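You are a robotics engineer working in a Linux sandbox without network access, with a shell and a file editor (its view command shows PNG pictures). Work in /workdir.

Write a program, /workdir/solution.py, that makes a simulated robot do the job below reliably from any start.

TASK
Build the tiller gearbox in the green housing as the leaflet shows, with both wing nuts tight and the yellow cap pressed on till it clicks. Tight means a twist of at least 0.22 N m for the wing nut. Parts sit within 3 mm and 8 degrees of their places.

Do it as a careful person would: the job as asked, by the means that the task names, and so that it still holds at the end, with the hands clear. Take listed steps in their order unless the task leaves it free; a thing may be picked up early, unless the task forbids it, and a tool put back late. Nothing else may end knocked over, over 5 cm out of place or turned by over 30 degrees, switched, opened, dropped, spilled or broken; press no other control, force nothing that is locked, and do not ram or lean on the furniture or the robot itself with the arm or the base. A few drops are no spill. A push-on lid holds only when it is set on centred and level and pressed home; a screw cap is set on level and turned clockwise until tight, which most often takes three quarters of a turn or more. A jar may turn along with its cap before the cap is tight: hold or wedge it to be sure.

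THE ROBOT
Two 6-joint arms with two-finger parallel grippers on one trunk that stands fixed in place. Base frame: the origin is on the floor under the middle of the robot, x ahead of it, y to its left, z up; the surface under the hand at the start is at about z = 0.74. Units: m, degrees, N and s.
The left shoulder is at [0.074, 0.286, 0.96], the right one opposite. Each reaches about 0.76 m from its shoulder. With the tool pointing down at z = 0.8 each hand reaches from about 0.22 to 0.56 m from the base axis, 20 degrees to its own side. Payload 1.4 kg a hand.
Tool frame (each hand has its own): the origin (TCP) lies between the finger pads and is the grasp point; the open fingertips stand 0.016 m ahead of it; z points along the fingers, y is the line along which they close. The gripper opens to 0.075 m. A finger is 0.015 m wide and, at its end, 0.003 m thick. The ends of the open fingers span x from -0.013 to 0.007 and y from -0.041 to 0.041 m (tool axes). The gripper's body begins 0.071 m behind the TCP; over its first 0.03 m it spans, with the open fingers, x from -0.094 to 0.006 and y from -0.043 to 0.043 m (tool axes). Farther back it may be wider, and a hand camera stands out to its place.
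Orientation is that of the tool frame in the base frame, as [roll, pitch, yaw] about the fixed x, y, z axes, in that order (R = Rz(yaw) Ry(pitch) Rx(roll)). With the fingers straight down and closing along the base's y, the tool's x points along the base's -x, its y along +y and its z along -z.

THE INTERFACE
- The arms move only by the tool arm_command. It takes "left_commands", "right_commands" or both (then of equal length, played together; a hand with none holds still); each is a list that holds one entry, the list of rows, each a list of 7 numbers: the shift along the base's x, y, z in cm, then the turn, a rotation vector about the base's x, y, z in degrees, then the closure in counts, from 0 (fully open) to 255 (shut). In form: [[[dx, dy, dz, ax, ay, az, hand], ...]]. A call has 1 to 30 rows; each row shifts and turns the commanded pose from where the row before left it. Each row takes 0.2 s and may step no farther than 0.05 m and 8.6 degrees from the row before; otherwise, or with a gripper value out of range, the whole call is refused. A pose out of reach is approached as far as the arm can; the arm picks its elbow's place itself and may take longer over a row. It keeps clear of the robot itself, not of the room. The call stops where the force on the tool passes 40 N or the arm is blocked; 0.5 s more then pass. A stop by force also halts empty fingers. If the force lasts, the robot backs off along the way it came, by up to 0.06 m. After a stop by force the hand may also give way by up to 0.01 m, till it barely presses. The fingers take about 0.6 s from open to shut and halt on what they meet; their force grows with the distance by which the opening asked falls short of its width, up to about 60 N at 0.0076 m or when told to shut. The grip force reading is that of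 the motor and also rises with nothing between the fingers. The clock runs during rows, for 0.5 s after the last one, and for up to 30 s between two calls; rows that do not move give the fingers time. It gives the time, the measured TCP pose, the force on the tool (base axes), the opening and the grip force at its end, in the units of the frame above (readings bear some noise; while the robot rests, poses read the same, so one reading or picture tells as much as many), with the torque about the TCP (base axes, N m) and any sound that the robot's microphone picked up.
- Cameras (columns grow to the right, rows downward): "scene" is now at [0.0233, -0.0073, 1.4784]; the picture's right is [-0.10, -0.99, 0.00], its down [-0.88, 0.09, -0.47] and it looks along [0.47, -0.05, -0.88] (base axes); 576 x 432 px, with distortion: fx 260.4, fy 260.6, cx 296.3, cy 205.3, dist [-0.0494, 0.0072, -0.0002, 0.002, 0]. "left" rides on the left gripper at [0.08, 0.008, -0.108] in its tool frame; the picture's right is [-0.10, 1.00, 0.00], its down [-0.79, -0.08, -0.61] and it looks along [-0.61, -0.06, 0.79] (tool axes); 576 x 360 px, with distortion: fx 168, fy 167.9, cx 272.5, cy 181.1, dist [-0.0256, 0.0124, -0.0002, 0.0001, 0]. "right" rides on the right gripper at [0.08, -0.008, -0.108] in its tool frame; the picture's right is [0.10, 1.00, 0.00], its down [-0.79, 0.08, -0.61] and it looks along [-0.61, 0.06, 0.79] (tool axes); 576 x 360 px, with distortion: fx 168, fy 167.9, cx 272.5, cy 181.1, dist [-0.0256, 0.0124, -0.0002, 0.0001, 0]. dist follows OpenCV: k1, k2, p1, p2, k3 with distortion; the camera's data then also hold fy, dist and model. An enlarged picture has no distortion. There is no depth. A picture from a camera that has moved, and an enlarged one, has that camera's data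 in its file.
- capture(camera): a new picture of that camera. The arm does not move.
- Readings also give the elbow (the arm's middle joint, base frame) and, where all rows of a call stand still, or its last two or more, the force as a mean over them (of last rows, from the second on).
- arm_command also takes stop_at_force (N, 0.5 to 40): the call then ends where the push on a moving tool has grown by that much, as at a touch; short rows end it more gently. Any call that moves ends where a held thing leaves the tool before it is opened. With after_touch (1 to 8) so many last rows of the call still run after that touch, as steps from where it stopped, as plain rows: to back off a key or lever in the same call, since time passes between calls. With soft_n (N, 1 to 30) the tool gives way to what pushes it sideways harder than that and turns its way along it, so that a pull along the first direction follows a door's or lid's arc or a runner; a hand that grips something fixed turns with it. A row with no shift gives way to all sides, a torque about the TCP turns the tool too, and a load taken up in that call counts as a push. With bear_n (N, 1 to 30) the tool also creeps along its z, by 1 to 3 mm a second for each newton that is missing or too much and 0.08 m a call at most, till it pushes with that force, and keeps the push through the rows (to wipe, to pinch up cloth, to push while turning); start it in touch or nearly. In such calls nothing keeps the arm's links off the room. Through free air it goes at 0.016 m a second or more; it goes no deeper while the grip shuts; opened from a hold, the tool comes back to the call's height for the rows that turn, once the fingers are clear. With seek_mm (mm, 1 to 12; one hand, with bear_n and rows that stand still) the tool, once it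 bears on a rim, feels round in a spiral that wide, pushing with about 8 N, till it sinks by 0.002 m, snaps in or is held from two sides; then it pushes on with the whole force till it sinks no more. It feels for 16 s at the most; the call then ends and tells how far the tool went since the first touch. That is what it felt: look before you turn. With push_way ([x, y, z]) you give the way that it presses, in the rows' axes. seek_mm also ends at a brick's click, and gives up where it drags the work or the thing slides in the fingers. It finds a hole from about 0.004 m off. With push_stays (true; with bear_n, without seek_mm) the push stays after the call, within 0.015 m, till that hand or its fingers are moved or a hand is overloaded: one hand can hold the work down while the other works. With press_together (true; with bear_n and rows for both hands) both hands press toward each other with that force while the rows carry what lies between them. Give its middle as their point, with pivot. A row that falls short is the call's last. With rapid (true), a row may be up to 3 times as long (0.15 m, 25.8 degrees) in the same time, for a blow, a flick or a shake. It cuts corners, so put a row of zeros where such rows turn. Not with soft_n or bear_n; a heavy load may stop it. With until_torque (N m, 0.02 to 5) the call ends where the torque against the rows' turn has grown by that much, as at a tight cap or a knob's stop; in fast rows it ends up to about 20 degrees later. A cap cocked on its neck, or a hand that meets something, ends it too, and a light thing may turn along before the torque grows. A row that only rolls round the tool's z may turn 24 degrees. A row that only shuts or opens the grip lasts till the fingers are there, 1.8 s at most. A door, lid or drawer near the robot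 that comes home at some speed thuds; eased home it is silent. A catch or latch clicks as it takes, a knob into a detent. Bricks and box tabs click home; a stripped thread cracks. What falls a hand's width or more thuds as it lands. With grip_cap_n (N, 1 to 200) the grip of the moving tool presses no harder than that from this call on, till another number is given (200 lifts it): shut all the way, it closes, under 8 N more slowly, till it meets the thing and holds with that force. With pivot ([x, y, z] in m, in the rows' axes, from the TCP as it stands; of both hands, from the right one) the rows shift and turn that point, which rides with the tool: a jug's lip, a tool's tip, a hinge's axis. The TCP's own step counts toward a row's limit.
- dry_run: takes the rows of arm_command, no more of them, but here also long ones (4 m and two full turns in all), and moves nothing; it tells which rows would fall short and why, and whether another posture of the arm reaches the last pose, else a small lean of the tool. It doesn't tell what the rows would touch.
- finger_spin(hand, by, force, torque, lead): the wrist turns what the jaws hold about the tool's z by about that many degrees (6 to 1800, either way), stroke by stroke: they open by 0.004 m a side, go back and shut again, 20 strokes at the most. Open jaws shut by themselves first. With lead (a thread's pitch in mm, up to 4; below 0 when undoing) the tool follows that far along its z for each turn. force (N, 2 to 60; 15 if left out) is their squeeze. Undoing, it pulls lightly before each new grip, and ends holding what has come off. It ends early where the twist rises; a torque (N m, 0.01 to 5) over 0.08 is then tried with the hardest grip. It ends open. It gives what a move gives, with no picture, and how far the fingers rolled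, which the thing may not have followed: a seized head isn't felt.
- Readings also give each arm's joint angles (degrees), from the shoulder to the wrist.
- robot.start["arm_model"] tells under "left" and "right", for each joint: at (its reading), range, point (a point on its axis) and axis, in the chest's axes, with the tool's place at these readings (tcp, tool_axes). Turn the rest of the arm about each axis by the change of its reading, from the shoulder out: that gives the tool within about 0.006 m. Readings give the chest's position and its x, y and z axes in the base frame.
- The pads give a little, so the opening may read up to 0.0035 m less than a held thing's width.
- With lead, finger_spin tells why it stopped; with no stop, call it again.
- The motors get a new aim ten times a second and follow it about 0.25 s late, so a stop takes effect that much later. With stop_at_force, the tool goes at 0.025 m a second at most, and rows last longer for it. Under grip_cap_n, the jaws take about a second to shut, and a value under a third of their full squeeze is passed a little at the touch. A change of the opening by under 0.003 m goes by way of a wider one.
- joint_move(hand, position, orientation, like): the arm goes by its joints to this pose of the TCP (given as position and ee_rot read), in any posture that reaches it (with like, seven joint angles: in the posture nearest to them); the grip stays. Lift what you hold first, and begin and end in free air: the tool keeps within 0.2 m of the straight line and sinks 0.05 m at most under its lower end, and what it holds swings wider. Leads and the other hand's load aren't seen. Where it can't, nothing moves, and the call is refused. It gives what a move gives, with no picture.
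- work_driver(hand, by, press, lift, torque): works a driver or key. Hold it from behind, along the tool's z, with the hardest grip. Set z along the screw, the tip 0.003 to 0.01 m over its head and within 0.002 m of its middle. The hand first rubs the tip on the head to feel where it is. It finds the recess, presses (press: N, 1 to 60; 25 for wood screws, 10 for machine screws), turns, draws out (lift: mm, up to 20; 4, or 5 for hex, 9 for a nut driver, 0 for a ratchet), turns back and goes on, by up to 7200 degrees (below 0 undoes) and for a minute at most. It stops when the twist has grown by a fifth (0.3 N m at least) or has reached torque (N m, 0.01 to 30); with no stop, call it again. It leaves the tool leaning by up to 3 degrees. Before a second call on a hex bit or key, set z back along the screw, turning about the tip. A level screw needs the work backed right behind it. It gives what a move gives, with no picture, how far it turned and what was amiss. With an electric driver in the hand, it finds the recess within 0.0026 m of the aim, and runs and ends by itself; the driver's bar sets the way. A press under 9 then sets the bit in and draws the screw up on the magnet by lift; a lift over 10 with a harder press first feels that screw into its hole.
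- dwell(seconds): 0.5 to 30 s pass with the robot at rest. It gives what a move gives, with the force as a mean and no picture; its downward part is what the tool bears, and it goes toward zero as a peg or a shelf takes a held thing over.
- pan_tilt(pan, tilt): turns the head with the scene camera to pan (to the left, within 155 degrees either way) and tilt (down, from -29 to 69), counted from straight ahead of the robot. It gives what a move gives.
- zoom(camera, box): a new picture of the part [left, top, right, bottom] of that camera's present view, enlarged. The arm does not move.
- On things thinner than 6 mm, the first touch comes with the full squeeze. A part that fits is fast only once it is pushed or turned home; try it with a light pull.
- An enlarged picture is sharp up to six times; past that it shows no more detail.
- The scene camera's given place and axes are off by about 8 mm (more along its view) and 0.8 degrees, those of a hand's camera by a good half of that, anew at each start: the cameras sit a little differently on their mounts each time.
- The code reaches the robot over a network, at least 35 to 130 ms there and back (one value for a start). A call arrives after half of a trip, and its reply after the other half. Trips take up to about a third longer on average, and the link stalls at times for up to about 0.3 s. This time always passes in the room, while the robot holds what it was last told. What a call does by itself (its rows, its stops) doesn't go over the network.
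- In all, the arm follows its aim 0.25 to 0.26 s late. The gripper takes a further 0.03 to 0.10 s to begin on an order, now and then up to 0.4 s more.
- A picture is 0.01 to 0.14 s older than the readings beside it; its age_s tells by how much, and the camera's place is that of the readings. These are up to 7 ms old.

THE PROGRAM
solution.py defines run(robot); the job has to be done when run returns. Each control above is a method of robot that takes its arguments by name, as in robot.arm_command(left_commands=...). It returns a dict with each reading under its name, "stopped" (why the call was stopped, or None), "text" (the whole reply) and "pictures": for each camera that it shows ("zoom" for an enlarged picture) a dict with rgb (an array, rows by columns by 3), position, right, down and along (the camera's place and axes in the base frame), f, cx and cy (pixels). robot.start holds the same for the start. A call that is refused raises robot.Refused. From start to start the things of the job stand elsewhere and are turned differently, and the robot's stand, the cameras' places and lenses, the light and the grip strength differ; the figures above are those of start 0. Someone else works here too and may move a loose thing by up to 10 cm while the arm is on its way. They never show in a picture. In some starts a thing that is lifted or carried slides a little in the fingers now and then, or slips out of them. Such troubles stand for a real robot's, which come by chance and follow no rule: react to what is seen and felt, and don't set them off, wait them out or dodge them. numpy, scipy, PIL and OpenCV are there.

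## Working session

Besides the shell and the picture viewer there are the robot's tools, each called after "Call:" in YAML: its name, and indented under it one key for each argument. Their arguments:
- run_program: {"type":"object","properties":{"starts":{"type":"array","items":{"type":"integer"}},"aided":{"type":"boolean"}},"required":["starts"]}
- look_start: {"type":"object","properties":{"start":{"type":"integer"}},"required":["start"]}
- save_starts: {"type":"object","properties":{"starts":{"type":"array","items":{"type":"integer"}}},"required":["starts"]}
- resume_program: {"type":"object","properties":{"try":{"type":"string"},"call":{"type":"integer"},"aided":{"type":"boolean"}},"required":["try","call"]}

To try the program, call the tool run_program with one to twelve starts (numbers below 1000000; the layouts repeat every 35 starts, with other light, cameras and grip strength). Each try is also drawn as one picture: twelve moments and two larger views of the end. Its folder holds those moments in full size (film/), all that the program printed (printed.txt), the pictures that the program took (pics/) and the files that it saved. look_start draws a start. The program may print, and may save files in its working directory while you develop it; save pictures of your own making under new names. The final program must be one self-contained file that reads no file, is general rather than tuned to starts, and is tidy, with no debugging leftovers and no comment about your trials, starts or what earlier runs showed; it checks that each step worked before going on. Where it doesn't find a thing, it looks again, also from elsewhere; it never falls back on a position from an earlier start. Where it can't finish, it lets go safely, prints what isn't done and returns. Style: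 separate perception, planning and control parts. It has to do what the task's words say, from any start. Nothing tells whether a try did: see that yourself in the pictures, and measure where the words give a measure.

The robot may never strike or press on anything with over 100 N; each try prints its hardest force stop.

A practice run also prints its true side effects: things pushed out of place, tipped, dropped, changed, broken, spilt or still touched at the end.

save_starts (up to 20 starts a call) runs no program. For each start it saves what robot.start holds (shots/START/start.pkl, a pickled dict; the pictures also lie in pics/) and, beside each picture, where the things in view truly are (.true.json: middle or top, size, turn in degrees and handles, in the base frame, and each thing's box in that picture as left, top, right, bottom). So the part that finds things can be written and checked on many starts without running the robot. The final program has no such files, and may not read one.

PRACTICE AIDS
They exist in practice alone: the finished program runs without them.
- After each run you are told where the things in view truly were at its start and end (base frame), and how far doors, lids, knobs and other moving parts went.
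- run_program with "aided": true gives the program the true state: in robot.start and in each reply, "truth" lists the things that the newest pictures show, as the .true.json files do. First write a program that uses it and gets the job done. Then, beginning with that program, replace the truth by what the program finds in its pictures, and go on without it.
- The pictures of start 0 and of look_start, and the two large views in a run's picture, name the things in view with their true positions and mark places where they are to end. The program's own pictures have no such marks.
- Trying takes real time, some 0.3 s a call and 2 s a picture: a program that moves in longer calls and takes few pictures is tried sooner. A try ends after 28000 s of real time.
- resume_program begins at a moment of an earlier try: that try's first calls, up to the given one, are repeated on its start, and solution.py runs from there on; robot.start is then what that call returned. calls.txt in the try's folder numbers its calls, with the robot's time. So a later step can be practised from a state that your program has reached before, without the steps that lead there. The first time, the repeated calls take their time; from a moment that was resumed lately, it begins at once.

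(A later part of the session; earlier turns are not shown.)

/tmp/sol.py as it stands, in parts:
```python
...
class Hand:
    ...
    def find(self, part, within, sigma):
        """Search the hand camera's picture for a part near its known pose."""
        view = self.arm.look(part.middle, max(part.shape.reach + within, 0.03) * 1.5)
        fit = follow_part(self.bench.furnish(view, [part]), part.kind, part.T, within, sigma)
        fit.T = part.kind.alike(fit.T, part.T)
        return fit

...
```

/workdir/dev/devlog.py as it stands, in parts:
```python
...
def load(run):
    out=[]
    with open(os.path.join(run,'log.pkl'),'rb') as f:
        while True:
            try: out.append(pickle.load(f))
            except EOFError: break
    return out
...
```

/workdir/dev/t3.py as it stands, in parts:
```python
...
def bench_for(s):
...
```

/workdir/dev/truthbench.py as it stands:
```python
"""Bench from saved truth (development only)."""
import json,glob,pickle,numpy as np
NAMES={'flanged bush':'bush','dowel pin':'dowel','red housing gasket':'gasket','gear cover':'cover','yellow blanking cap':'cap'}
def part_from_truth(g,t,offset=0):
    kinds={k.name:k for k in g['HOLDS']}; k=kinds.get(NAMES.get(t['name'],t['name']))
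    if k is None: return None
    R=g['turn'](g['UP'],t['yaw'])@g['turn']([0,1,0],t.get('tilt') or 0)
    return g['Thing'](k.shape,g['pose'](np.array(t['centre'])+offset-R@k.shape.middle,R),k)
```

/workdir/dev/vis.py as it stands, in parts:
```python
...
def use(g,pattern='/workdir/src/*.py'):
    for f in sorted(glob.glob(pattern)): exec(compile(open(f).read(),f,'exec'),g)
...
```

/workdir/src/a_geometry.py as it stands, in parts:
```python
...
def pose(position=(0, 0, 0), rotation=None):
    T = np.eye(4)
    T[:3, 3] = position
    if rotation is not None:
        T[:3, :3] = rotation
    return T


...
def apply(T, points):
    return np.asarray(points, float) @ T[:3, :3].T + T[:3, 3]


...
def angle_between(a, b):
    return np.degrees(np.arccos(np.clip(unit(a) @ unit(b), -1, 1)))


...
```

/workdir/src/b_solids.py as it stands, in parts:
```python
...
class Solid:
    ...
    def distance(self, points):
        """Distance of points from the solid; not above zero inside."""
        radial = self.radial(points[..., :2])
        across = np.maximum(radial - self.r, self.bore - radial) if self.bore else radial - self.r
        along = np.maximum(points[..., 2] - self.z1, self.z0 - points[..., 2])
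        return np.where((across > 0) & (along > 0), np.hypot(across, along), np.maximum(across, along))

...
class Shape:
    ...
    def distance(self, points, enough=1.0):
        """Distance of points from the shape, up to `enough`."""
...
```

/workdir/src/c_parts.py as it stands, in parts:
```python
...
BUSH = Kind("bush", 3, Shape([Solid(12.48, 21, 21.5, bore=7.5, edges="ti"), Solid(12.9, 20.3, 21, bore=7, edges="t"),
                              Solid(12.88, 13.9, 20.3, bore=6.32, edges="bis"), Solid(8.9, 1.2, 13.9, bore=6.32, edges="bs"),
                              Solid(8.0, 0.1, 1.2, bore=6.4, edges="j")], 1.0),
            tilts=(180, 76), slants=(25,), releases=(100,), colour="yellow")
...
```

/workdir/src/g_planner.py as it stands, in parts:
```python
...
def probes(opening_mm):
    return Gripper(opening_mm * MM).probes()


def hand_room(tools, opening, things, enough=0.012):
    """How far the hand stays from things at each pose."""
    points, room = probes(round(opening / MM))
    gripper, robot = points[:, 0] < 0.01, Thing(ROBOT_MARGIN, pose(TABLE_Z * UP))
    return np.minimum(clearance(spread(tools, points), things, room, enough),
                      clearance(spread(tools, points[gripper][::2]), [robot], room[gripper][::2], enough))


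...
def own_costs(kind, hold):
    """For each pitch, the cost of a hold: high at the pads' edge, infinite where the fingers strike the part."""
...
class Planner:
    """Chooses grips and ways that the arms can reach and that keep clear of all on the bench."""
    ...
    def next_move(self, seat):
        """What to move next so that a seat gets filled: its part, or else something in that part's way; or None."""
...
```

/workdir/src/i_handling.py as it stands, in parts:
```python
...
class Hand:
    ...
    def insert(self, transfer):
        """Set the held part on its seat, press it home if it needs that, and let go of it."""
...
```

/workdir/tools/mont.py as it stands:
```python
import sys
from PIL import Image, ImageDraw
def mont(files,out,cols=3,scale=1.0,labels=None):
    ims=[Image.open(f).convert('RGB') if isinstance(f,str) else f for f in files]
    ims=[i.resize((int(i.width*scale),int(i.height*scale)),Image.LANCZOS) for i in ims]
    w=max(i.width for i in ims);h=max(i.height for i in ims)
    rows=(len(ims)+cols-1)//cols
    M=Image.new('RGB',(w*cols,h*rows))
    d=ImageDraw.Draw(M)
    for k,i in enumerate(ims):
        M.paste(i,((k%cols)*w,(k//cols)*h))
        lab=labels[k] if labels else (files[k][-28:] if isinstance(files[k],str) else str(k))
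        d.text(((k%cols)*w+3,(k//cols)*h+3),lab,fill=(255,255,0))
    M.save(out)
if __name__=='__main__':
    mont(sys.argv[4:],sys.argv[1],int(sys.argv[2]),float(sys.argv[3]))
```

```bash
cd /workdir && cat > /tmp/q.py <<'E'
import sys; sys.path.insert(0,'dev')
from devlog import load
L=load('runs/043_start19')
for n,name,kw,q,dt in L:
    if n in (414,415,416,417,452,472,492,495,497):
        print(n,name,'%.1f'%dt,len(kw.get('left_commands',[[]])[0]),q['left_position'],q['left_ee_rot'],q['left_joint angles'],q['left_ft_force'])
        print('   ',q['text'][:420].replace('\n',' | '))
E
python3 /tmp/q.py; sed -n 95,110p src/c_parts.py; cat src/f_kinematics.py
```

```text
414 arm_command 5.7 12 [0.1764, 0.0402, 0.7582] [-177.6, -30.1, -157.6] [42.5, 38.9, 0.0, 122.4, 30.1, 61.9, 62.7] [1.6, 1.4, 4.4]
    t: 864.8 | left_position: [0.1764, 0.0402, 0.7582] | left_ee_rot: [-177.6, -30.1, -157.6] | left_ft_force: [1.6, 1.4, 4.4] | left_ft_torque: [0.07, -0.01, -0.03] | left_gripper_width: 0.0343 | left_grip_force: 0.2 | left_joint angles: [42.5, 38.9, 0.0, 122.4, 30.1, 61.9, 62.7] | left_elbow: [0.1961, 0.1747, 1.1622] | right_position: [0.222, -0.4264, 1.0343] | right_ee_rot: [179.1, 17.8, 141.5] | right_ft_force: [0.3, 0.3, -0.2] | right_ft_t
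415 arm_command 8.1 8 [0.1764, 0.0392, 0.7582] [-177.3, -30.3, -158.1] [42.6, 39.1, 0.0, 122.1, 30.1, 61.6, 62.3] [-0.4, 1.8, 1.7]
    t: 867.0 | left_position: [0.1764, 0.0392, 0.7582] | left_ee_rot: [-177.3, -30.3, -158.1] | left_ft_force: [-0.4, 1.8, 1.7] | left_ft_torque: [0.04, 0.01, 0.0] | left_gripper_width: 0.0343 | left_grip_force: 0.2 | left_joint angles: [42.6, 39.1, 0.0, 122.1, 30.1, 61.6, 62.3] | left_elbow: [0.1961, 0.1747, 1.1622] | right_position: [0.222, -0.4264, 1.0343] | right_ee_rot: [179.1, 17.8, 141.5] | right_ft_force: [0.0, 0.4, -0.6] | right_ft_tor
416 arm_command 9.5 8 [0.1768, 0.0366, 0.7583] [-176.7, -30.6, -158.0] [42.7, 39.2, 0.0, 122.1, 29.6, 61.1, 62.7] [0.5, 1.5, 3.7]
    t: 869.2 | left_position: [0.1768, 0.0366, 0.7583] | left_ee_rot: [-176.7, -30.6, -158.0] | left_ft_force: [0.5, 1.5, 3.7] | left_ft_torque: [0.05, -0.01, -0.01] | left_gripper_width: 0.0343 | left_grip_force: 0.7 | left_joint angles: [42.7, 39.2, 0.0, 122.1, 29.6, 61.1, 62.7] | left_elbow: [0.1999, 0.1715, 1.1649] | right_position: [0.222, -0.4264, 1.0343] | right_ee_rot: [179.1, 17.8, 141.5] | right_ft_force: [0.0, -0.5, 0.2] | right_ft_t
417 arm_command 8.2 8 [0.1773, 0.0362, 0.7582] [-176.8, -30.6, -158.1] [42.7, 39.4, 0.0, 121.8, 29.8, 61.2, 62.6] [-0.1, 1.0, 2.5]
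    t: 871.4 | left_position: [0.1773, 0.0362, 0.7582] | left_ee_rot: [-176.8, -30.6, -158.1] | left_ft_force: [-0.1, 1.0, 2.5] | left_ft_torque: [-0.01, 0.02, -0.02] | left_gripper_width: 0.0343 | left_grip_force: 0.0 | left_joint angles: [42.7, 39.4, 0.0, 121.8, 29.8, 61.2, 62.6] | left_elbow: [0.1991, 0.1734, 1.1654] | right_position: [0.222, -0.4264, 1.0343] | right_ee_rot: [179.1, 17.8, 141.5] | right_ft_force: [-0.3, 0.1, 0.0] | right_ft_
452 arm_command 2.5 11 [0.172, 0.0428, 0.7582] [-179.5, -35.9, -142.6] [38.9, 38.0, 0.0, 130.5, 20.7, 55.1, 73.7] [0.7, -0.1, -0.1]
    t: 985.5 | left_position: [0.172, 0.0428, 0.7582] | left_ee_rot: [-179.5, -35.9, -142.6] | left_ft_force: [0.7, -0.1, -0.1] | left_ft_torque: [0.02, -0.06, -0.01] | left_gripper_width: 0.0342 | left_grip_force: 0.1 | left_joint angles: [38.9, 38.0, 0.0, 130.5, 20.7, 55.1, 73.7] | left_elbow: [0.2031, 0.1852, 1.1675] | left hand out of reach, approached as far as the arm can: row 6 (row 6: the arm would meet the robot's body; short by 
472 arm_command 1.4 12 [0.1729, 0.0371, 0.7594] [-176.8, -25.3, -157.4] [45.0, 35.1, 0.0, 125.9, 26.1, 65.4, 66.7] [2.8, -0.7, 1.3]
    t: 1030.6 | left_position: [0.1729, 0.0371, 0.7594] | left_ee_rot: [-176.8, -25.3, -157.4] | left_ft_force: [2.8, -0.7, 1.3] | left_ft_torque: [0.08, 0.01, -0.04] | left_gripper_width: 0.0341 | left_grip_force: 0.0 | left_joint angles: [45.0, 35.1, 0.0, 125.9, 26.1, 65.4, 66.7] | left_elbow: [0.1828, 0.1793, 1.1752] | left hand out of reach, approached as far as the arm can: row 7 (row 7: the arm would meet the robot's body; short by 
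492 arm_command 5.3 12 [0.172, 0.0339, 0.7596] [-176.4, -31.1, -158.9] [43.5, 39.2, 0.0, 122.2, 29.5, 60.4, 62.7] [0.9, 0.5, 1.6]
    t: 1076.7 | left_position: [0.172, 0.0339, 0.7596] | left_ee_rot: [-176.4, -31.1, -158.9] | left_ft_force: [0.9, 0.5, 1.6] | left_ft_torque: [-0.01, -0.02, -0.01] | left_gripper_width: 0.0342 | left_grip_force: 0.1 | left_joint angles: [43.5, 39.2, 0.0, 122.2, 29.5, 60.4, 62.7] | left_elbow: [0.1945, 0.1707, 1.1633] | right_position: [0.2221, -0.4269, 1.0325] | right_ee_rot: [179.3, 18.0, 141.7] | right_ft_force: [-0.2, 1.0, 0.1] | right_ft
495 arm_command 5.2 8 [0.1725, 0.0359, 0.7597] [-178.0, -31.0, -158.2] [43.4, 39.5, 0.0, 121.4, 31.2, 61.2, 62.7] [-0.9, 1.5, 2.7]
    t: 1083.2 | left_position: [0.1725, 0.0359, 0.7597] | left_ee_rot: [-178.0, -31.0, -158.2] | left_ft_force: [-0.9, 1.5, 2.7] | left_ft_torque: [0.01, 0.01, 0.01] | left_gripper_width: 0.0342 | left_grip_force: 0.1 | left_joint angles: [43.4, 39.5, 0.0, 121.4, 31.2, 61.2, 62.7] | left_elbow: [0.1955, 0.1737, 1.1661] | right_position: [0.2221, -0.4268, 1.0325] | right_ee_rot: [179.2, 18.0, 141.7] | right_ft_force: [0.7, 0.2, -0.6] | right_ft_
497 arm_command 3.0 4 [0.1676, 0.0408, 0.7743] [179.5, -31.9, -156.6] [43.4, 37.3, 0.0, 121.3, 35.8, 61.1, 62.9] [0.1, 0.8, -1.6]
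    t: 1085.5 | left_position: [0.1676, 0.0408, 0.7743] | left_ee_rot: [179.5, -31.9, -156.6] | left_ft_force: [0.1, 0.8, -1.6] | left_ft_torque: [-0.02, 0.02, 0.0] | left_gripper_width: 0.0142 | left_grip_force: 55.1 | left_joint angles: [43.4, 37.3, 0.0, 121.3, 35.8, 61.1, 62.9] | left_elbow: [0.1913, 0.1755, 1.1715] | left hand out of reach, approached as far as the arm can: row 4 (row 4: the arm would meet the robot's body; short by 0
# Round steel things on the housing that look like a dowel's end: the studs and the bolts.
DECOYS = np.array([(s * x, y, z) for s in (1, -1) for x, y, z in
                   ((STUD_X, 0, STUD_Z), (STUD_X, 0, STUD_Z - 10), (111, 59, 12), (111, -59, 12))]) * MM
HOUSING, BOARD, RACK = housing_shape(), board_shape(), rack_shape()
LEAFLET = Shape([Solid(0.5, -4, 0, half=(209.5, 148), edges="t")], 5)
ROBOT = Shape([Solid(1, 105, 130, half=(155, 445))] + [Solid(60, 130, 270, (60, y)) for y in (300, -300)], 50)
# The room that the arms leave between a gripper and the robot's plate; the walls and the stock along them.
ROBOT_MARGIN = Shape([Solid(17, 89, 146, half=(155, 445))], 50)
SIDE_WALL, BACK_WALL, STOCK = (Shape([Solid(1, 0, height, half=half)], 200)
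                               for height, half in ((900, (100, 600)), (900, (700, 100)), (130, (700, 100))))


class Kind:
    """A kind of part. Its frame has z along its axis and its origin at the end that is down in the gearbox.

    period: the turn about the axis after which it looks the same, 0 if it is round. tilts: how its axis can lean


# ======================================================================================
# Planning: the arm's joints
# ======================================================================================

def turns(axis, radians):
    """Rotation matrices about one axis for an array of angles."""
    K = np.cross(np.eye(3), axis)
    a = np.asarray(radians)[..., None, None]
    return np.eye(3) + np.sin(a) * K + (1 - np.cos(a)) * K @ K


def signed_angle(axis, a, b):
    """The angle in radians about an axis that brings a nearest to b."""
    return np.arctan2(np.cross(a, b) @ axis, (a * b).sum(-1) - (a @ axis) * (b @ axis))


def undone(R, v):
    return np.einsum("...ji,...j->...i", R, v)


class Kinematics:
    """One arm: a turning base, three parallel hinges, and two wrist joints whose axes cross."""

    JOINTS = [0, 1, 3, 4, 5, 6]
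    # With the elbow folded farther than this, the hand may meet the arm's own foot.
    FOLDED = 162

    def __init__(self, model, chest):
        self.at = np.radians(model["at"])[self.JOINTS]
        self.range = np.radians(model["range"])[self.JOINTS]
        self.points = np.array(model["point"])[self.JOINTS] + chest
        self.axes = np.array([unit(model["axis"][k]) for k in self.JOINTS])
        u, _, vt = np.linalg.svd(np.array(model["tool_axes"]).T)
        self.tool = pose(np.array(model["tcp"]) + chest, u @ vt)
        self.base = self.points[0]
        self.wrist = self.points[5] + self.axes[5] * ((self.points[4] - self.points[5]) @ self.axes[5])

    def forward(self, q):
        """The tool's pose for each set of joint angles."""
        q = np.asarray(q)
        T = self.tool
        for k in range(5, -1, -1):
            step = np.zeros(q.shape[:-1] + (4, 4))
            step[..., :3, :3] = turns(self.axes[k], q[..., k] - self.at[k])
            step[..., :3, 3], step[..., 3, 3] = self.points[k] - step[..., :3, :3] @ self.points[k], 1
            T = step @ T
        return T

    def jacobian(self, q, point):
        """How a point that rides with the tool shifts and turns with each joint."""
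        T = self.forward(q)
        return np.array([difference(moved @ inv(T) @ pose(point), pose(point))
                         for moved in self.forward(q + 1e-4 * np.eye(6))]).T / 1e-4

    def inverse(self, T):
        """Joint angles for each pose, with the elbow up; NaN where the arm is too short."""
        T, hinge = np.asarray(T), self.axes[1]
        R = T[..., :3, :3] @ self.tool[:3, :3].T
        wrist = T[..., :3, 3] + R @ (self.wrist - self.tool[:3, 3]) - self.base
        first = signed_angle(self.axes[0], self.wrist - self.base, wrist)
        base_turn = turns(self.axes[0], first)
        wrist, R = undone(base_turn, wrist) + self.base, np.swapaxes(base_turn, -1, -2) @ R
        forward = np.sign(self.axes[5] @ self.tool[:3, 2]) * self.axes[5]
        pitch = signed_angle(hinge, forward, R @ forward)
        pitch_turn = turns(hinge, pitch)
        R = np.swapaxes(pitch_turn, -1, -2) @ R
        fifth = signed_angle(self.axes[4], forward, R @ forward)
        sixth = signed_angle(self.axes[5], self.axes[4], undone(turns(self.axes[4], fifth), R @ self.axes[4]))
        span = wrist - pitch_turn @ (self.wrist - self.points[3]) - self.points[1]
        upper, fore = self.points[2] - self.points[1], self.points[3] - self.points[2]
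        bent = signed_angle(hinge, upper, fore)
        cosine = ((span ** 2).sum(-1) - upper @ upper - fore @ fore) / (2 * np.linalg.norm(upper) * np.linalg.norm(fore))
        elbow = np.sign(bent) * np.arccos(np.where(np.abs(cosine) <= 1, cosine, np.nan)) - bent
        shoulder = signed_angle(hinge, upper + turns(hinge, elbow) @ fore, span)
        q = np.stack([first, shoulder, elbow, pitch - shoulder - elbow, fifth, sixth], -1) + self.at
        middle = self.range.mean(1)
        return middle + wrap(q - middle, 2 * np.pi)

    def limited(self, q, margin):
        """Joint angles kept some degrees within their ranges."""
        return np.clip(q, self.range[:, 0] + np.radians(margin), self.range[:, 1] - np.radians(margin))

    def slack(self, q):
        """How many degrees the tightest joint is from its end; 2 mm of spare reach count as a degree."""
        upper, fore = self.points[2] - self.points[1], self.points[3] - self.points[2]
        span = np.linalg.norm(upper + turns(self.axes[1], q[..., 2] - self.at[2]) @ fore, axis=-1)
        spare = (np.linalg.norm(upper) + np.linalg.norm(fore) - span) / (2 * MM)
        joints = np.degrees(np.minimum(q - self.range[:, 0], self.range[:, 1] - q).min(-1))
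        return np.nan_to_num(np.min([joints, spare, self.FOLDED - np.degrees(q[..., 2])], axis=0), nan=-90)
```

```bash
cd /workdir && cat > /tmp/q.py <<'E'
import sys; sys.path.insert(0,'dev')
import vis; vis.use(globals())
from devlog import load
np.set_printoptions(precision=3,suppress=True,linewidth=200)
L=load('runs/043_start19')
for n,name,kw,q,dt in L:
    if name=='arm_command' and 411<n<534:
        R=Rotation.from_euler("xyz", q['left_ee_rot'], degrees=True).as_matrix(); T=pose(q['left_position'],R)
        w=q['left_gripper_width']
        room=hand_room(T[None],w,[],0.05)[0]
        points, rm = probes(round(w / MM)); P=apply(T,points)
        d=ROBOT.distance(apply(inv(pose(TABLE_Z*UP)),P)); k=d.argmin()
        g=points[:,0]<0.01; k2=np.where(g,d,9).argmin()
        t=q['text']; i=t.find('out of reach')
        if room<0.03: print(n,'%.1fs'%dt,np.array(q['left_position']),'room %.1f'%(room/MM),'raw %.1f'%(d[k]/MM),points[k]/MM,'grip %.1f'%(d[k2]/MM),points[k2]/MM, t[i+50:i+160] if i>0 else '')
E
python3 /tmp/q.py; grep -n "def clearance" -A22 src/b_solids.py
```

```text
412 6.1s [0.187 0.042 0.786] room 12.7 raw 34.6 [  6.5  41.  -50. ] grip 34.6 [  6.5  41.  -50. ] 
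414 5.7s [0.176 0.04  0.758] room 1.1 raw 7.0 [ 68.  24. -99.] grip 37.3 [  6.5  43.  -78.5] 
415 8.1s [0.176 0.039 0.758] room 1.1 raw 7.0 [ 68.  24. -99.] grip 37.9 [  6.5  43.  -78.5] 
416 9.5s [0.177 0.037 0.758] room 1.0 raw 6.9 [ 68.  24. -99.] grip 38.2 [  6.5  43.  -78.5] 
417 8.2s [0.177 0.036 0.758] room 0.9 raw 7.0 [ 68.  24. -99.] grip 38.8 [  6.5  43.  -78.5] 
418 4.7s [0.192 0.045 0.784] room 18.7 raw 37.6 [ 68.  24. -99.] grip 40.7 [  6.5  41.  -50. ] 
419 1.7s [0.207 0.053 0.812] room 22.0 raw 44.0 [  6.5    33.055 -21.   ] grip 44.0 [  6.5    33.055 -21.   ] 
445 1.9s [0.179 0.061 0.919] room 15.1 raw 31.2 [  0.75 -40.    16.  ] grip 31.2 [  0.75 -40.    16.  ] 
447 21.1s [0.194 0.052 0.787] room 12.7 raw 32.2 [  6.5  41.  -50. ] grip 32.2 [  6.5  41.  -50. ] 
448 0.8s [0.194 0.052 0.787] room 12.7 raw 32.1 [  6.5  41.  -50. ] grip 32.1 [  6.5  41.  -50. ] 
450 0.9s [0.183 0.052 0.778] room 5.6 raw 29.4 [  6.5  43.  -62. ] grip 29.4 [  6.5  43.  -62. ] 
452 2.5s [0.172 0.043 0.758] room -1.3 raw 8.7 [ 68.  24. -99.] grip 29.3 [  6.5  43.  -78.5] w 6 (row 6: the arm would meet the robot's body; short by 0.004 m and 0.0 degrees)
right_position: [0.2223, -0
453 2.1s [0.185 0.055 0.784] room 4.7 raw 26.7 [  6.5  44.5 -50. ] grip 26.7 [  6.5  44.5 -50. ] 
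470 13.8s [0.189 0.043 0.789] room 10.6 raw 31.6 [  6.5  41.  -50. ] grip 31.6 [  6.5  41.  -50. ] 
472 1.4s [0.173 0.037 0.759] room 1.8 raw 6.6 [ 68.  24. -99.] grip 27.2 [  6.5  43.  -78.5] w 7 (row 7: the arm would meet the robot's body; short by 0.004 m and 0.0 degrees)
right_position: [0.2222, -0
473 1.1s [0.181 0.045 0.786] room 4.3 raw 25.3 [  6.5  44.5 -50. ] grip 25.3 [  6.5  44.5 -50. ] 
490 12.4s [0.185 0.046 0.785] room 13.0 raw 35.0 [  6.5  41.  -50. ] grip 35.0 [  6.5  41.  -50. ] 
492 5.3s [0.172 0.034 0.76 ] room 2.3 raw 8.0 [ 68.  24. -99.] grip 34.6 [  6.5  43.  -78.5] 
493 5.7s [0.173 0.035 0.759] room 1.6 raw 7.4 [ 68.  24. -99.] grip 35.1 [  6.5  43.  -78.5] 
494 5.2s [0.173 0.035 0.758] room 1.1 raw 7.0 [ 68.  24. -99.] grip 35.6 [  6.5  43.  -78.5] 
495 5.2s [0.172 0.036 0.76 ] room 2.8 raw 8.8 [ 68.  24. -99.] grip 35.0 [  6.5  43.  -78.5] 
496 2.6s [0.173 0.035 0.759] room 2.5 raw 8.1 [ 68.  24. -99.] grip 35.3 [  6.5  43.  -78.5] 
497 3.0s [0.168 0.041 0.774] room 3.2 raw 24.5 [ 68.  24. -99.] grip 24.5 [  6.5  43.  -62. ] w 4 (row 4: the arm would meet the robot's body; short by 0.004 m and 0.0 degrees)
right_position: [0.2221, -0
498 0.7s [0.168 0.041 0.774] room 3.2 raw 24.4 [ 68.  24. -99.] grip 24.6 [  6.5  43.  -62. ] 
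499 1.7s [0.197 0.051 0.824] room 13.2 raw 35.3 [ 6.5   13.268 -3.   ] grip 35.3 [ 6.5   13.268 -3.   ] 
500 2.5s [0.213 0.077 0.797] room 26.4 raw 40.8 [  6.5  43.  -62. ] grip 40.8 [  6.5  43.  -62. ] 
501 2.3s [0.211 0.077 0.771] room 14.9 raw 33.3 [ 80.667  24.    -99.   ] grip 41.5 [  6.5  43.  -62. ] 
502 2.1s [0.212 0.078 0.769] room 12.4 raw 32.4 [ 80.667  24.    -99.   ] grip 43.6 [  6.5  43.  -62. ] 
503 1.5s [0.215 0.077 0.763] room 6.8 raw 30.0 [ 93.333  24.    -99.   ] grip 48.5 [  6.5  43.  -78.5] 
504 1.5s [0.213 0.077 0.76 ] room 3.5 raw 27.1 [ 93.333  24.    -99.   ] grip 48.2 [  6.5  43.  -78.5] 
522 10.8s [0.221 0.083 0.799] room 6.3 raw 25.9 [  6.5  43.  -62. ] grip 25.9 [  6.5  43.  -62. ] 
524 0.6s [0.215 0.077 0.792] room 0.7 raw 20.3 [  6.5  43.  -62. ] grip 20.3 [  6.5  43.  -62. ] 
526 1.3s [0.21  0.072 0.762] room 0.1 raw 9.9 [ 93.333  24.    -99.   ] grip 18.2 [  6.5  43.  -78.5] 
527 0.9s [0.213 0.073 0.761] room 3.1 raw 10.8 [ 93.333  24.    -99.   ] grip 21.3 [  6.5  43.  -95. ] 
528 0.6s [0.213 0.072 0.762] room 3.3 raw 11.2 [ 93.333  24.    -99.   ] grip 21.6 [  6.5  43.  -95. ] 
529 1.0s [0.212 0.072 0.79 ] room 2.5 raw 18.5 [  6.5  43.  -62. ] grip 18.5 [  6.5  43.  -62. ] 
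532 1.9s [0.429 0.298 0.766] room 8.9 raw 188.0 [106. -24. -99.] grip 259.8 [  6.5 -43.  -62. ] 
533 1.2s [0.429 0.296 0.759] room 1.7 raw 188.8 [106. -24. -99.] grip 261.4 [  6.5 -43.  -62. ] 
```

```bash
cd /workdir && grep -n -E "PLAN|TROUBLE|gripped" runs/043_start2/out.txt | cut -c1-170 | head -30
```

```text
5:  30   98s PLAN input bush right cost 0.7 bush [ 0.523 -0.277  0.76 ] lean 0 
11:  40  123s gripped 24.6 of 25.6
27:  56  154s PLAN middle bush right cost 0.7 bush [ 0.433 -0.228  0.76 ] lean 1 
30:  60  162s gripped 24.7 of 25.6
46:  75  317s PLAN output bush left cost 12.5 bush [ 0.31  -0.142  0.751] lean 45 [0.391 0.41  0.756]
50:  82  480s PLAN output bush left cost 12.5 bush [ 0.31  -0.142  0.751] lean 45 [0.391 0.41  0.756]
54:  88  506s gripped 0.0 of 17.7
55:  89  507s TROUBLE output bush the fingers missed the bush
57: 107  727s PLAN output bush left cost 17.8 bush [ 0.351 -0.17   0.751] lean 45 [0.385 0.429 0.756]
60: 112  751s gripped 15.6 of 17.7
67: 122  782s PLAN output bush left cost 7.7 bush [0.386 0.419 0.752] lean 26 
72: 130  801s gripped 24.5 of 25.6
92: 148  837s PLAN input pinion right cost 0.7 input pinion [ 0.46  -0.284  0.79 ] lean 1 
95: 153  847s gripped 11.3 of 11.9
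112: 168  877s PLAN double gear right cost 0.7 double gear [ 0.392 -0.451  0.773] lean 1 
115: 172  885s gripped 11.5 of 11.9
135: 190  926s PLAN output gear right cost 6.4 output gear [ 0.509 -0.112  0.773] lean 15 
138: 194  935s gripped 11.2 of 11.9
157: 212  983s PLAN far dowel left cost 2.4 dowel [ 0.378 -0.114  0.759] lean 15 
161: 219 1001s gripped 8.5 of 10.0
178: 237 1053s PLAN near dowel right cost 5.2 dowel [ 0.66  -0.348  0.752] lean 39 
182: 243 1066s gripped 8.7 of 10.0
208: 266 1121s PLAN gasket left cost 1.0 gasket [0.305 0.269 0.758] lean 0 
212: 273 1135s gripped 7.7 of 8.9
236: 295 1194s PLAN cover left cost 3.2 cover [0.619 0.334 0.762] lean 30 
241: 302 1210s gripped 27.0 of 27.6
273: 334 1329s PLAN left wing nut left cost 3.1 wing nut [ 0.297 -0.037  0.75 ] lean 16 
277: 339 1338s gripped 14.3 of 16.0
343: 402 1467s PLAN right wing nut right cost 1.7 wing nut [0.296 0.032 0.75 ] lean 4 
346: 408 1476s gripped 14.1 of 16.0
```

```bash
cd /workdir && sed -n 46,72p runs/043_start2/out.txt | cut -c1-220; ls runs/043_start2/dbg | sed -n 1,200p | tr '\n' ' ' | grep -o -E "00(8|9)[0-9].jpg|01(0|1)[0-9].jpg" | tr '\n' ' '; ls runs/043_start2/ runs/043_start2/film | head -40
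```

```text
  75  317s PLAN output bush left cost 12.5 bush [ 0.31  -0.142  0.751] lean 45 [0.391 0.41  0.756]
  78  335s fix 0.78 950 [-5.4 15.8 -1.8  0.9  1.2 -1. ] [0.29 0.29 0.61 0.39 0.42 0.22]
  80  338s fix 0.80 811 [2.4 0.  1.1 0.  0.  0.1] [0.29 0.29 0.51 0.22 0.24 0.17]
  82  340s fix 0.76 754 [ 1.6  3.1 -0.5  0.4 -0.1 -0. ] [0.13 0.39 0.61 0.29 0.33 0.14]
  82  480s PLAN output bush left cost 12.5 bush [ 0.31  -0.142  0.751] lean 45 [0.391 0.41  0.756]
  84  501s find bush 0.62 241 [-1.9 -4.6  2.8 -0.4  0.3  0. ]
  86  503s find bush 0.61 239 [-0.4  1.4 -0.   0.2 -0.2 -0. ]
  87  505s settle [ 0.5 -0.4 -0.6]
  88  506s gripped 0.0 of 17.7
  89  507s TROUBLE output bush the fingers missed the bush
 107  600s stock dowel 0.63 [ 0.378 -0.114  0.759] t1; gasket 0.77 [0.305 0.269 0.758] t0; cover 0.72 [0.619 0.334 0.762] t0; wing nut 0.65 [ 0.297 -0.037  0.75 ] t1; wing nut 0.67 [0.296 0.032 0.75 ] t1; double gear 0.6
 107  727s PLAN output bush left cost 17.8 bush [ 0.351 -0.17   0.751] lean 45 [0.385 0.429 0.756]
 110  748s find bush 0.57 241 [-1.6 -0.6  2.5 -0.6  0.1 -0. ]
 111  750s settle [ 0.4 -0.2 -0.4]
 112  751s gripped 15.6 of 17.7
 115  754s held bush 0.61 196 [-1.5  0.1  0.1  0.  -1.4 -0. ]
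 115  754s    farther 1.1 doubted 0.34
 118  766s settle [-2.5 -2.9 -2.5]
 119  768s settle [-0.1 -0.3  0.5]
 120  770s lower left 1.6 level 0.5 [ 0.3 -0.6] [-1.1  0.1 -0.1]
 121  772s lower left -2.1 level -6.5 [-0.8  0.1] [0.5 0.8 0.1]
 122  782s PLAN output bush left cost 7.7 bush [0.386 0.419 0.752] lean 26 
 125  794s find bush 0.54 282 [ 6.8  7.6 -0.4 -0.8  1.3  5.3]
 127  796s find bush 0.57 279 [ 0.3  0.9  0.3 -0.1  0.   0.2]
 128  798s settle [ 1.2  0.5 -0.1]
 129  800s settle [-0.2  0.2 -0.2]
 130  801s gripped 24.5 of 25.6
0080.jpg 0082.jpg 0084.jpg 0086.jpg 0110.jpg 0115.jpg runs/043_start2/:
calls.txt
dbg
film
film.png
log.pkl
my
out.txt
pics
printed.txt
solution.py
src.txt

runs/043_start2/film:
00_0s.png
01_57s.png
02_90s.png
03_125s.png
04_220s.png
05_320s.png
06_378s.png
07_469s.png
08_589s.png
09_729s.png
10_900s.png
11_1091s.png
```

```bash
cd /workdir && rm -f view/* && python3 tools/mont.py view/a.png 2 1.0 runs/043_start2/dbg/0084.jpg runs/043_start2/dbg/0086.jpg runs/043_start2/dbg/0110.jpg runs/043_start2/dbg/0115.jpg && cat > /tmp/q.py <<'E'
import sys; sys.path.insert(0,'dev')
from devlog import load
L=load('runs/043_start2')
for n,name,kw,q,dt in L:
    if n in (85,86,87,88,89,109,110,111,112):
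        print(n,name,'%.1f'%dt,q.get('left_position'),q.get('left_ee_rot'),q.get('left_gripper_width'),q.get('left_ft_force'),q.get('heard'))
E
python3 /tmp/q.py; grep -n "def bush_shape" -A8 src/c_parts.py; grep -n "^BUSH" src/c_parts.py
```

```text
85 arm_command 0.7 [0.3, -0.1067, 0.7843] [179.1, 43.3, 119.2] 0.0361 [-1.2, 3.7, 1.2] None
86 zoom 1.0 None None None None None
87 arm_command 1.9 [0.3078, -0.1234, 0.7631] [179.2, 43.3, 119.0] 0.0361 [0.8, 0.3, 0.1] None
88 arm_command 0.8 [0.3078, -0.1234, 0.7632] [179.2, 43.4, 119.0] 0.0 [0.0, -0.4, -0.4] None
89 arm_command 1.5 [0.2954, -0.1019, 0.787] [179.2, 43.3, 119.0] 0.036 [1.1, -0.8, -0.3] None
109 arm_command 0.8 [0.3331, -0.1361, 0.793] [178.7, 44.3, 133.6] 0.036 [0.7, 0.3, -0.1] None
110 zoom 0.9 None None None None None
111 arm_command 2.0 [0.3485, -0.1533, 0.766] [179.0, 44.6, 133.9] 0.036 [0.5, -0.4, -0.5] None
112 arm_command 0.9 [0.3482, -0.1533, 0.766] [179.2, 44.4, 133.9] 0.0156 [-0.2, 0.3, -0.2] None
132:BUSH = Kind("bush", 3, Shape([Solid(12.48, 21, 21.5, bore=7.5, edges="ti"), Solid(12.9, 20.3, 21, bore=7, edges="t"),
```

View /workdir/view/a.png

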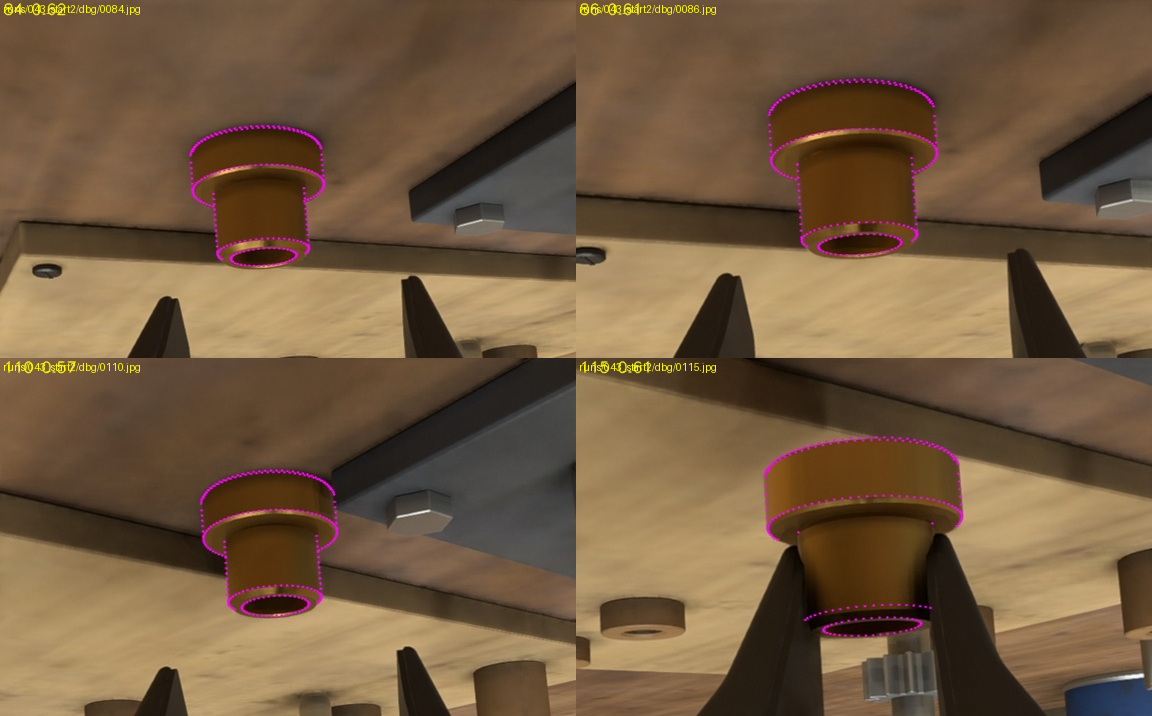

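```bash
cd /workdir && sed -n 125,147p src/c_parts.py; cat > /tmp/q.py <<'E'
import sys; sys.path.insert(0,'dev')
import vis; vis.use(globals())
np.set_printoptions(precision=1,suppress=True,linewidth=220)
sel=[i for i,p in enumerate(PITCHES) if abs(p)>=110]
print('   ',PITCHES[sel])
for h in HOLDS[BUSH]:
    print((h.at/MM)[2],h.pad/MM,h.cost); print('   ',own_costs(BUSH,h)[sel])
E
python3 /tmp/q.py; cat dev/t3.py
```

```text
def gear_kind(name, tilts, slants, *measures):
    return Kind(name, 1, gear_shape(*measures), 360 / measures[1][0][0], tilts, slants, tilts[:-1], gear_shape(*measures, toothed=None), 0.46)


DOUBLE_WHEELS = [(30, 20, 30), (14, 30, 44)]
BUSH = Kind("bush", 3, Shape([Solid(12.48, 21, 21.5, bore=7.5, edges="ti"), Solid(12.9, 20.3, 21, bore=7, edges="t"),
                              Solid(12.88, 13.9, 20.3, bore=6.32, edges="bis"), Solid(8.9, 1.2, 13.9, bore=6.32, edges="bs"),
                              Solid(8.0, 0.1, 1.2, bore=6.4, edges="j")], 1.0),
            tilts=(180, 76), slants=(25,), releases=(100,), colour="yellow")
PINION = gear_kind("input pinion", (99,), (66, 80), 81, [(12, 20, 30.2)])
DOUBLE = gear_kind("double gear", (53, 127), (36, 20, 70), 65, DOUBLE_WHEELS)
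OUTPUT = gear_kind("output gear", (60, 122), (45, 25, 75), 89, [(32, 34, 44)], [Solid(10, 20, 34, edges="bs")])
DOUBLE_TOP = gear_shape(65, DOUBLE_WHEELS, toothed=1)
DOWEL = Kind("dowel", 2, Shape([Solid(4.97, 2, 22, edges="sTB"), Solid(3.85, 0.1, 23.9, edges="tb")], 0.7),
             tilts=(90,), slants=(60,))
GASKET = Kind("gasket", 1, gasket_shape(), 180, colour="red")
COVER = Kind("cover", 1, cover_shape(), 360, colour="green")
NUT = Kind("wing nut", 2, nut_shape(), 180, tilts=(128, 90), releases=(32, 128), sure=0.48)
CAP = Kind("cap", 1, Shape([Solid(16.9, 0.3, 10.5, edges="tbs"), Solid(16.2, 10.5, 11.2, edges="t")], 1.0),
           tilts=(180, 90), slants=(22,), releases=(22, 100), colour="yellow")
SMALL_KINDS, LARGE_KINDS = (CAP, BUSH, OUTPUT, DOUBLE, PINION, NUT, DOWEL), (GASKET, COVER)
    [-180. -175. -170. -165. -160. -155. -150. -145. -140. -135. -130. -125. -120. -115. -110.  110.  115.  120.  125.  130.  135.  140.  145.  150.  155.  160.  165.  170.  175.]
18.0 [ 0.   0.  12.5] 0.0
    [0.  0.  0.  0.  0.  0.  0.  0.  0.  0.  0.  0.1 0.2 0.4 0.7 1.2 0.9 0.7 0.5 0.4 0.2 0.2 0.1 0.  0.  0.  0.  0.  0. ]
18.0 [-1.  0. 10.] 0.2
    [0.2 0.2 0.2 0.2 0.2 0.2 0.2 0.2 0.2 0.2 0.2 0.2 0.2 0.2 0.2 0.2 0.2 0.2 0.2 0.2 0.2 0.2 0.2 0.2 0.2 0.2 0.2 0.2 0.2]
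18.0 [ 3.   0.  12.5] 0.3
    [3.1 2.4 1.8 1.3 1.  0.7 0.5 0.4 0.3 0.3 0.3 0.4 0.5 0.7 1.  3.1 3.1 3.1 3.1 3.1 3.1 3.1 3.1 3.1 3.1 3.1 3.1 3.1 3.1]
18.0 [-3.   0.  12.5] 0.3
    [0.3 0.3 0.3 0.3 0.4 0.6 0.9 1.3 1.8 2.2 2.4 2.7 2.9 3.1 3.1 1.  0.7 0.5 0.4 0.3 0.3 0.3 0.3 0.3 0.3 0.3 0.3 0.3 0.3]
18.0 [-3.5  0.  13.5] 0.4
    [0.7 0.9 1.2 1.5 2.  2.5 3.2 3.9 4.8 5.5 5.9 6.2 6.6 6.7 6.7 3.1 2.5 2.  1.5 1.2 0.9 0.7 0.6 0.5 0.5 0.4 0.4 0.5 0.5]
18.0 [-3.  0.  8.] 0.4
    [0.4 0.4 0.4 0.4 0.4 0.4 0.4 0.4 0.4 0.4 0.4 0.4 0.4 0.4 0.4 0.4 0.4 0.4 0.4 0.4 0.4 0.4 0.4 0.4 0.4 0.4 0.4 0.4 0.4]
6.0 [ 0.   0.  12.5] 1.0
    [1.  1.  1.  1.  1.  1.  1.  1.  1.  1.  1.  inf inf inf inf inf inf inf 1.9 1.7 1.6 1.5 1.4 1.2 1.  1.  1.  1.  1. ]
6.0 [-1.  0. 10.] 1.2
    [1.2 1.2 1.2 inf inf inf inf inf inf inf inf inf inf inf inf inf inf inf inf inf 1.2 1.2 1.2 1.2 1.2 1.2 1.2 1.2 1.2]
6.0 [ 3.   0.  12.5] 1.3
    [4.1 3.1 2.3 1.8 1.4 1.3 1.3 1.3 1.3 1.3 1.3 1.3 1.3 1.3 1.4 inf inf inf inf inf inf inf inf 4.1 4.1 4.1 4.1 4.1 4.1]
6.0 [-3.   0.  12.5] 1.3
    [1.3 1.3 1.3 1.3 1.3 1.3 inf inf inf inf inf inf inf inf inf 1.4 1.3 1.3 1.3 1.3 1.3 1.3 1.3 1.3 1.3 1.3 1.3 1.3 1.3]
6.0 [-3.5  0.  13.5] 1.4
    [1.4 1.4 1.4 1.6 2.  2.5 3.3 inf inf inf inf inf inf inf inf 2.9 2.2 1.8 1.5 1.4 1.4 1.4 1.4 1.4 1.4 1.4 1.4 1.4 1.4]
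6.0 [-3.  0.  8.] 1.4
    [inf inf inf inf inf inf inf inf inf inf inf inf inf inf inf inf inf inf inf 1.4 1.4 inf inf inf inf inf inf inf inf]
import harness as h, time, pickle, json
from harness import g
globals().update({k:v for k,v in g.items() if not k.startswith('__')})
import truthbench
import sys,vis,os
class FakeRobot: pass
def bench_for(s):
    r=FakeRobot(); r.start=pickle.load(open(f'/workdir/shots/{s}/start.pkl','rb'))
    arms=[Arm(r,x) for x in ('left','right')]
    truth=json.load(open(f'/workdir/shots/{s}/pics/000_scene.true.json'))['things']
    fn=f'/workdir/shots/{s}/housing.npy'
    if not os.path.exists(fn):
        p=dict(r.start['pictures']['scene']); Km=np.array([[p['f'],0,p['cx']],[0,p['f'],p['cy']],[0,0,1]])
        rgb=cv2.undistort(p['rgb'],Km,np.array(p['dist'])); p['rgb']=cv2.resize(rgb,None,fx=2,fy=2,interpolation=cv2.INTER_CUBIC); p['f']*=2; p['cx']=p['cx']*2+0.5; p['cy']=p['cy']*2+0.5
        v=View(p); fit=locate(v,HOUSING,[pose((0.43,0.03,TABLE_Z),turn(UP,a-90)) for a in (-4,0,4)],0.2,freedom((10,10,0.1),(0.1,0.1,2)),normal=UP)
        off=np.median([v.on_level((np.array(t['box'][:2])+t['box'][2:])+0.5-1,t['centre'][2])-t['centre'] for t in truth if 'box' in t and t['name'] in ('flanged bush','wing nut','dowel pin','yellow blanking cap')],axis=0)
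        print('housing',fit.score,fit.T[:3,3],off); np.save(fn,pose(np.r_[fit.T[:2,3]-off[:2],TABLE_Z],turn(UP,-90)))
    H=np.load(fn); b=Bench(H)
    b.fixed+=[Thing(BOARD,H@pose((0.2855,-0.015,0))),Thing(RACK,H@pose((-0.3005,-0.119,0))),Thing(ROBOT,pose((0,0,TABLE_Z))),Thing(LEAFLET,H@pose((0,0.22,0))@pose(rotation=turn([1,0,0],62))@pose((0,0.148,0)))]
    b.parts=[p for p in (truthbench.part_from_truth(g,t) for t in truth) if p]
    return b,arms
def test(s,seats=SEATS):
    b,arms=bench_for(s); pl=Planner(b,arms); o=[]; t0=time.time()
    for seat in SEATS:
        for _ in range(4):
            mine=[p for p in b.loose if p.kind is seat.kind]
            if not mine: break
            if seat not in seats: p=max(mine,key=lambda p:p.middle[0]); p.T,p.seat=b.housing.T@seat.T,seat; break
            t1=time.time()
            t=pl.next_move(seat)
            if not t: o.append(f'NONE-{seat.name}'); break
            part=t.part; lean=lambda T:np.degrees(np.arccos(-(T@t.grip)[2,2]))
            o.append(f'{part.kind.name[:3]}:{t.arm.side[0]}{t.cost:.1f}/{lean(part.T):.0f}/{lean(t.goal):.0f}'+(f's{t.stroke}h{t.hold.width*1e3:.0f}' if t.stroke else '')+('' if t.seat else f'->{t.goal[:2,3].round(2)}t{angle_between(t.goal[:3,2],UP):.0f}({time.time()-t1:.0f}s)'))
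            if t.seat: part.T,part.seat=b.housing.T@seat.T,seat; break
            part.T=come_to_rest(part.kind,t.goal)
    print(s,b.housing.T[:2,3],f'{time.time()-t0:.0f}s',*o,flush=True)
if __name__=='__main__':
  for s in map(int,sys.argv[1:]): test(s)
```

```bash
cd /workdir && cat > /tmp/q.py <<'E'
import sys; sys.path.insert(0,'/workdir/dev')
from t3 import *
import cProfile,pstats
for s in map(int,sys.argv[1:]):
    b,arms=bench_for(s); pl=Planner(b,arms)
    ups=[p for p in b.loose if p.kind is BUSH and p.tilt<90]
    for p,seat in zip(ups,SEATS): p.T,p.seat=b.housing.T@seat.T,seat
    t0=time.time(); pr=cProfile.Profile(); pr.enable()
    t=pl.next_move(SEATS[len(ups)]); pr.disable()
    G=inv(t.grip)
    print(s,'%.0fs'%(time.time()-t0),t.arm.side,t.cost,t.hold.at/MM,t.hold.pad/MM,'axis in tool',G[:3,2],'origin',G[:3,3]/MM,'goal tilt',angle_between(t.goal[:3,2],UP),'lean',angle_between((t.part.T@t.grip)[:3,2],-UP),angle_between((t.goal@t.grip)[:3,2],-UP))
    pstats.Stats(pr).sort_stats('cumtime').print_stats(14)
E
python3 /tmp/q.py 2 2>&1 | cut -c1-170
```

```text
2 256s left 12.573130439662066 [0. 0. 6.] [ 0.   0.  12.5] axis in tool [0.707 0.    0.707] origin [-4.243  0.     8.257] goal tilt 100.0 lean 45.0 34.999999999999986
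         9667096 function calls (9667088 primitive calls) in 255.756 seconds

   Ordered by: cumulative time
   List reduced from 215 to 14 due to restriction <14>

   ncalls  tottime  percall  cumtime  percall filename:lineno(function)
        1    0.000    0.000  255.756  255.756 /workdir/src/g_planner.py:183(next_move)
       50    0.594    0.012  255.426    5.109 /workdir/src/g_planner.py:102(transfers)
        2    0.000    0.000  245.567  122.783 /workdir/src/g_planner.py:189(<genexpr>)
        1    0.001    0.001  245.567  245.567 /workdir/src/g_planner.py:169(by_way_of_table)
     1229    0.891    0.001  235.073    0.191 /workdir/src/g_planner.py:78(rate)
     1229    0.869    0.001  207.826    0.169 /workdir/src/g_planner.py:17(hand_room)
     2556   61.861    0.024  165.036    0.065 /workdir/src/e_scene.py:37(clearance)
       48    0.004    0.000  160.194    3.337 /workdir/src/g_planner.py:129(to_seat)
        3    0.000    0.000   95.504   31.835 /workdir/src/g_planner.py:158(steps_aside)
        2    0.005    0.003   95.502   47.751 /workdir/src/g_planner.py:150(to_table)
      873    0.146    0.000   79.965    0.092 /workdir/src/g_planner.py:95(rate_spins)
     2482   42.072    0.017   42.111    0.017 /workdir/src/a_geometry.py:134(spread)
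```

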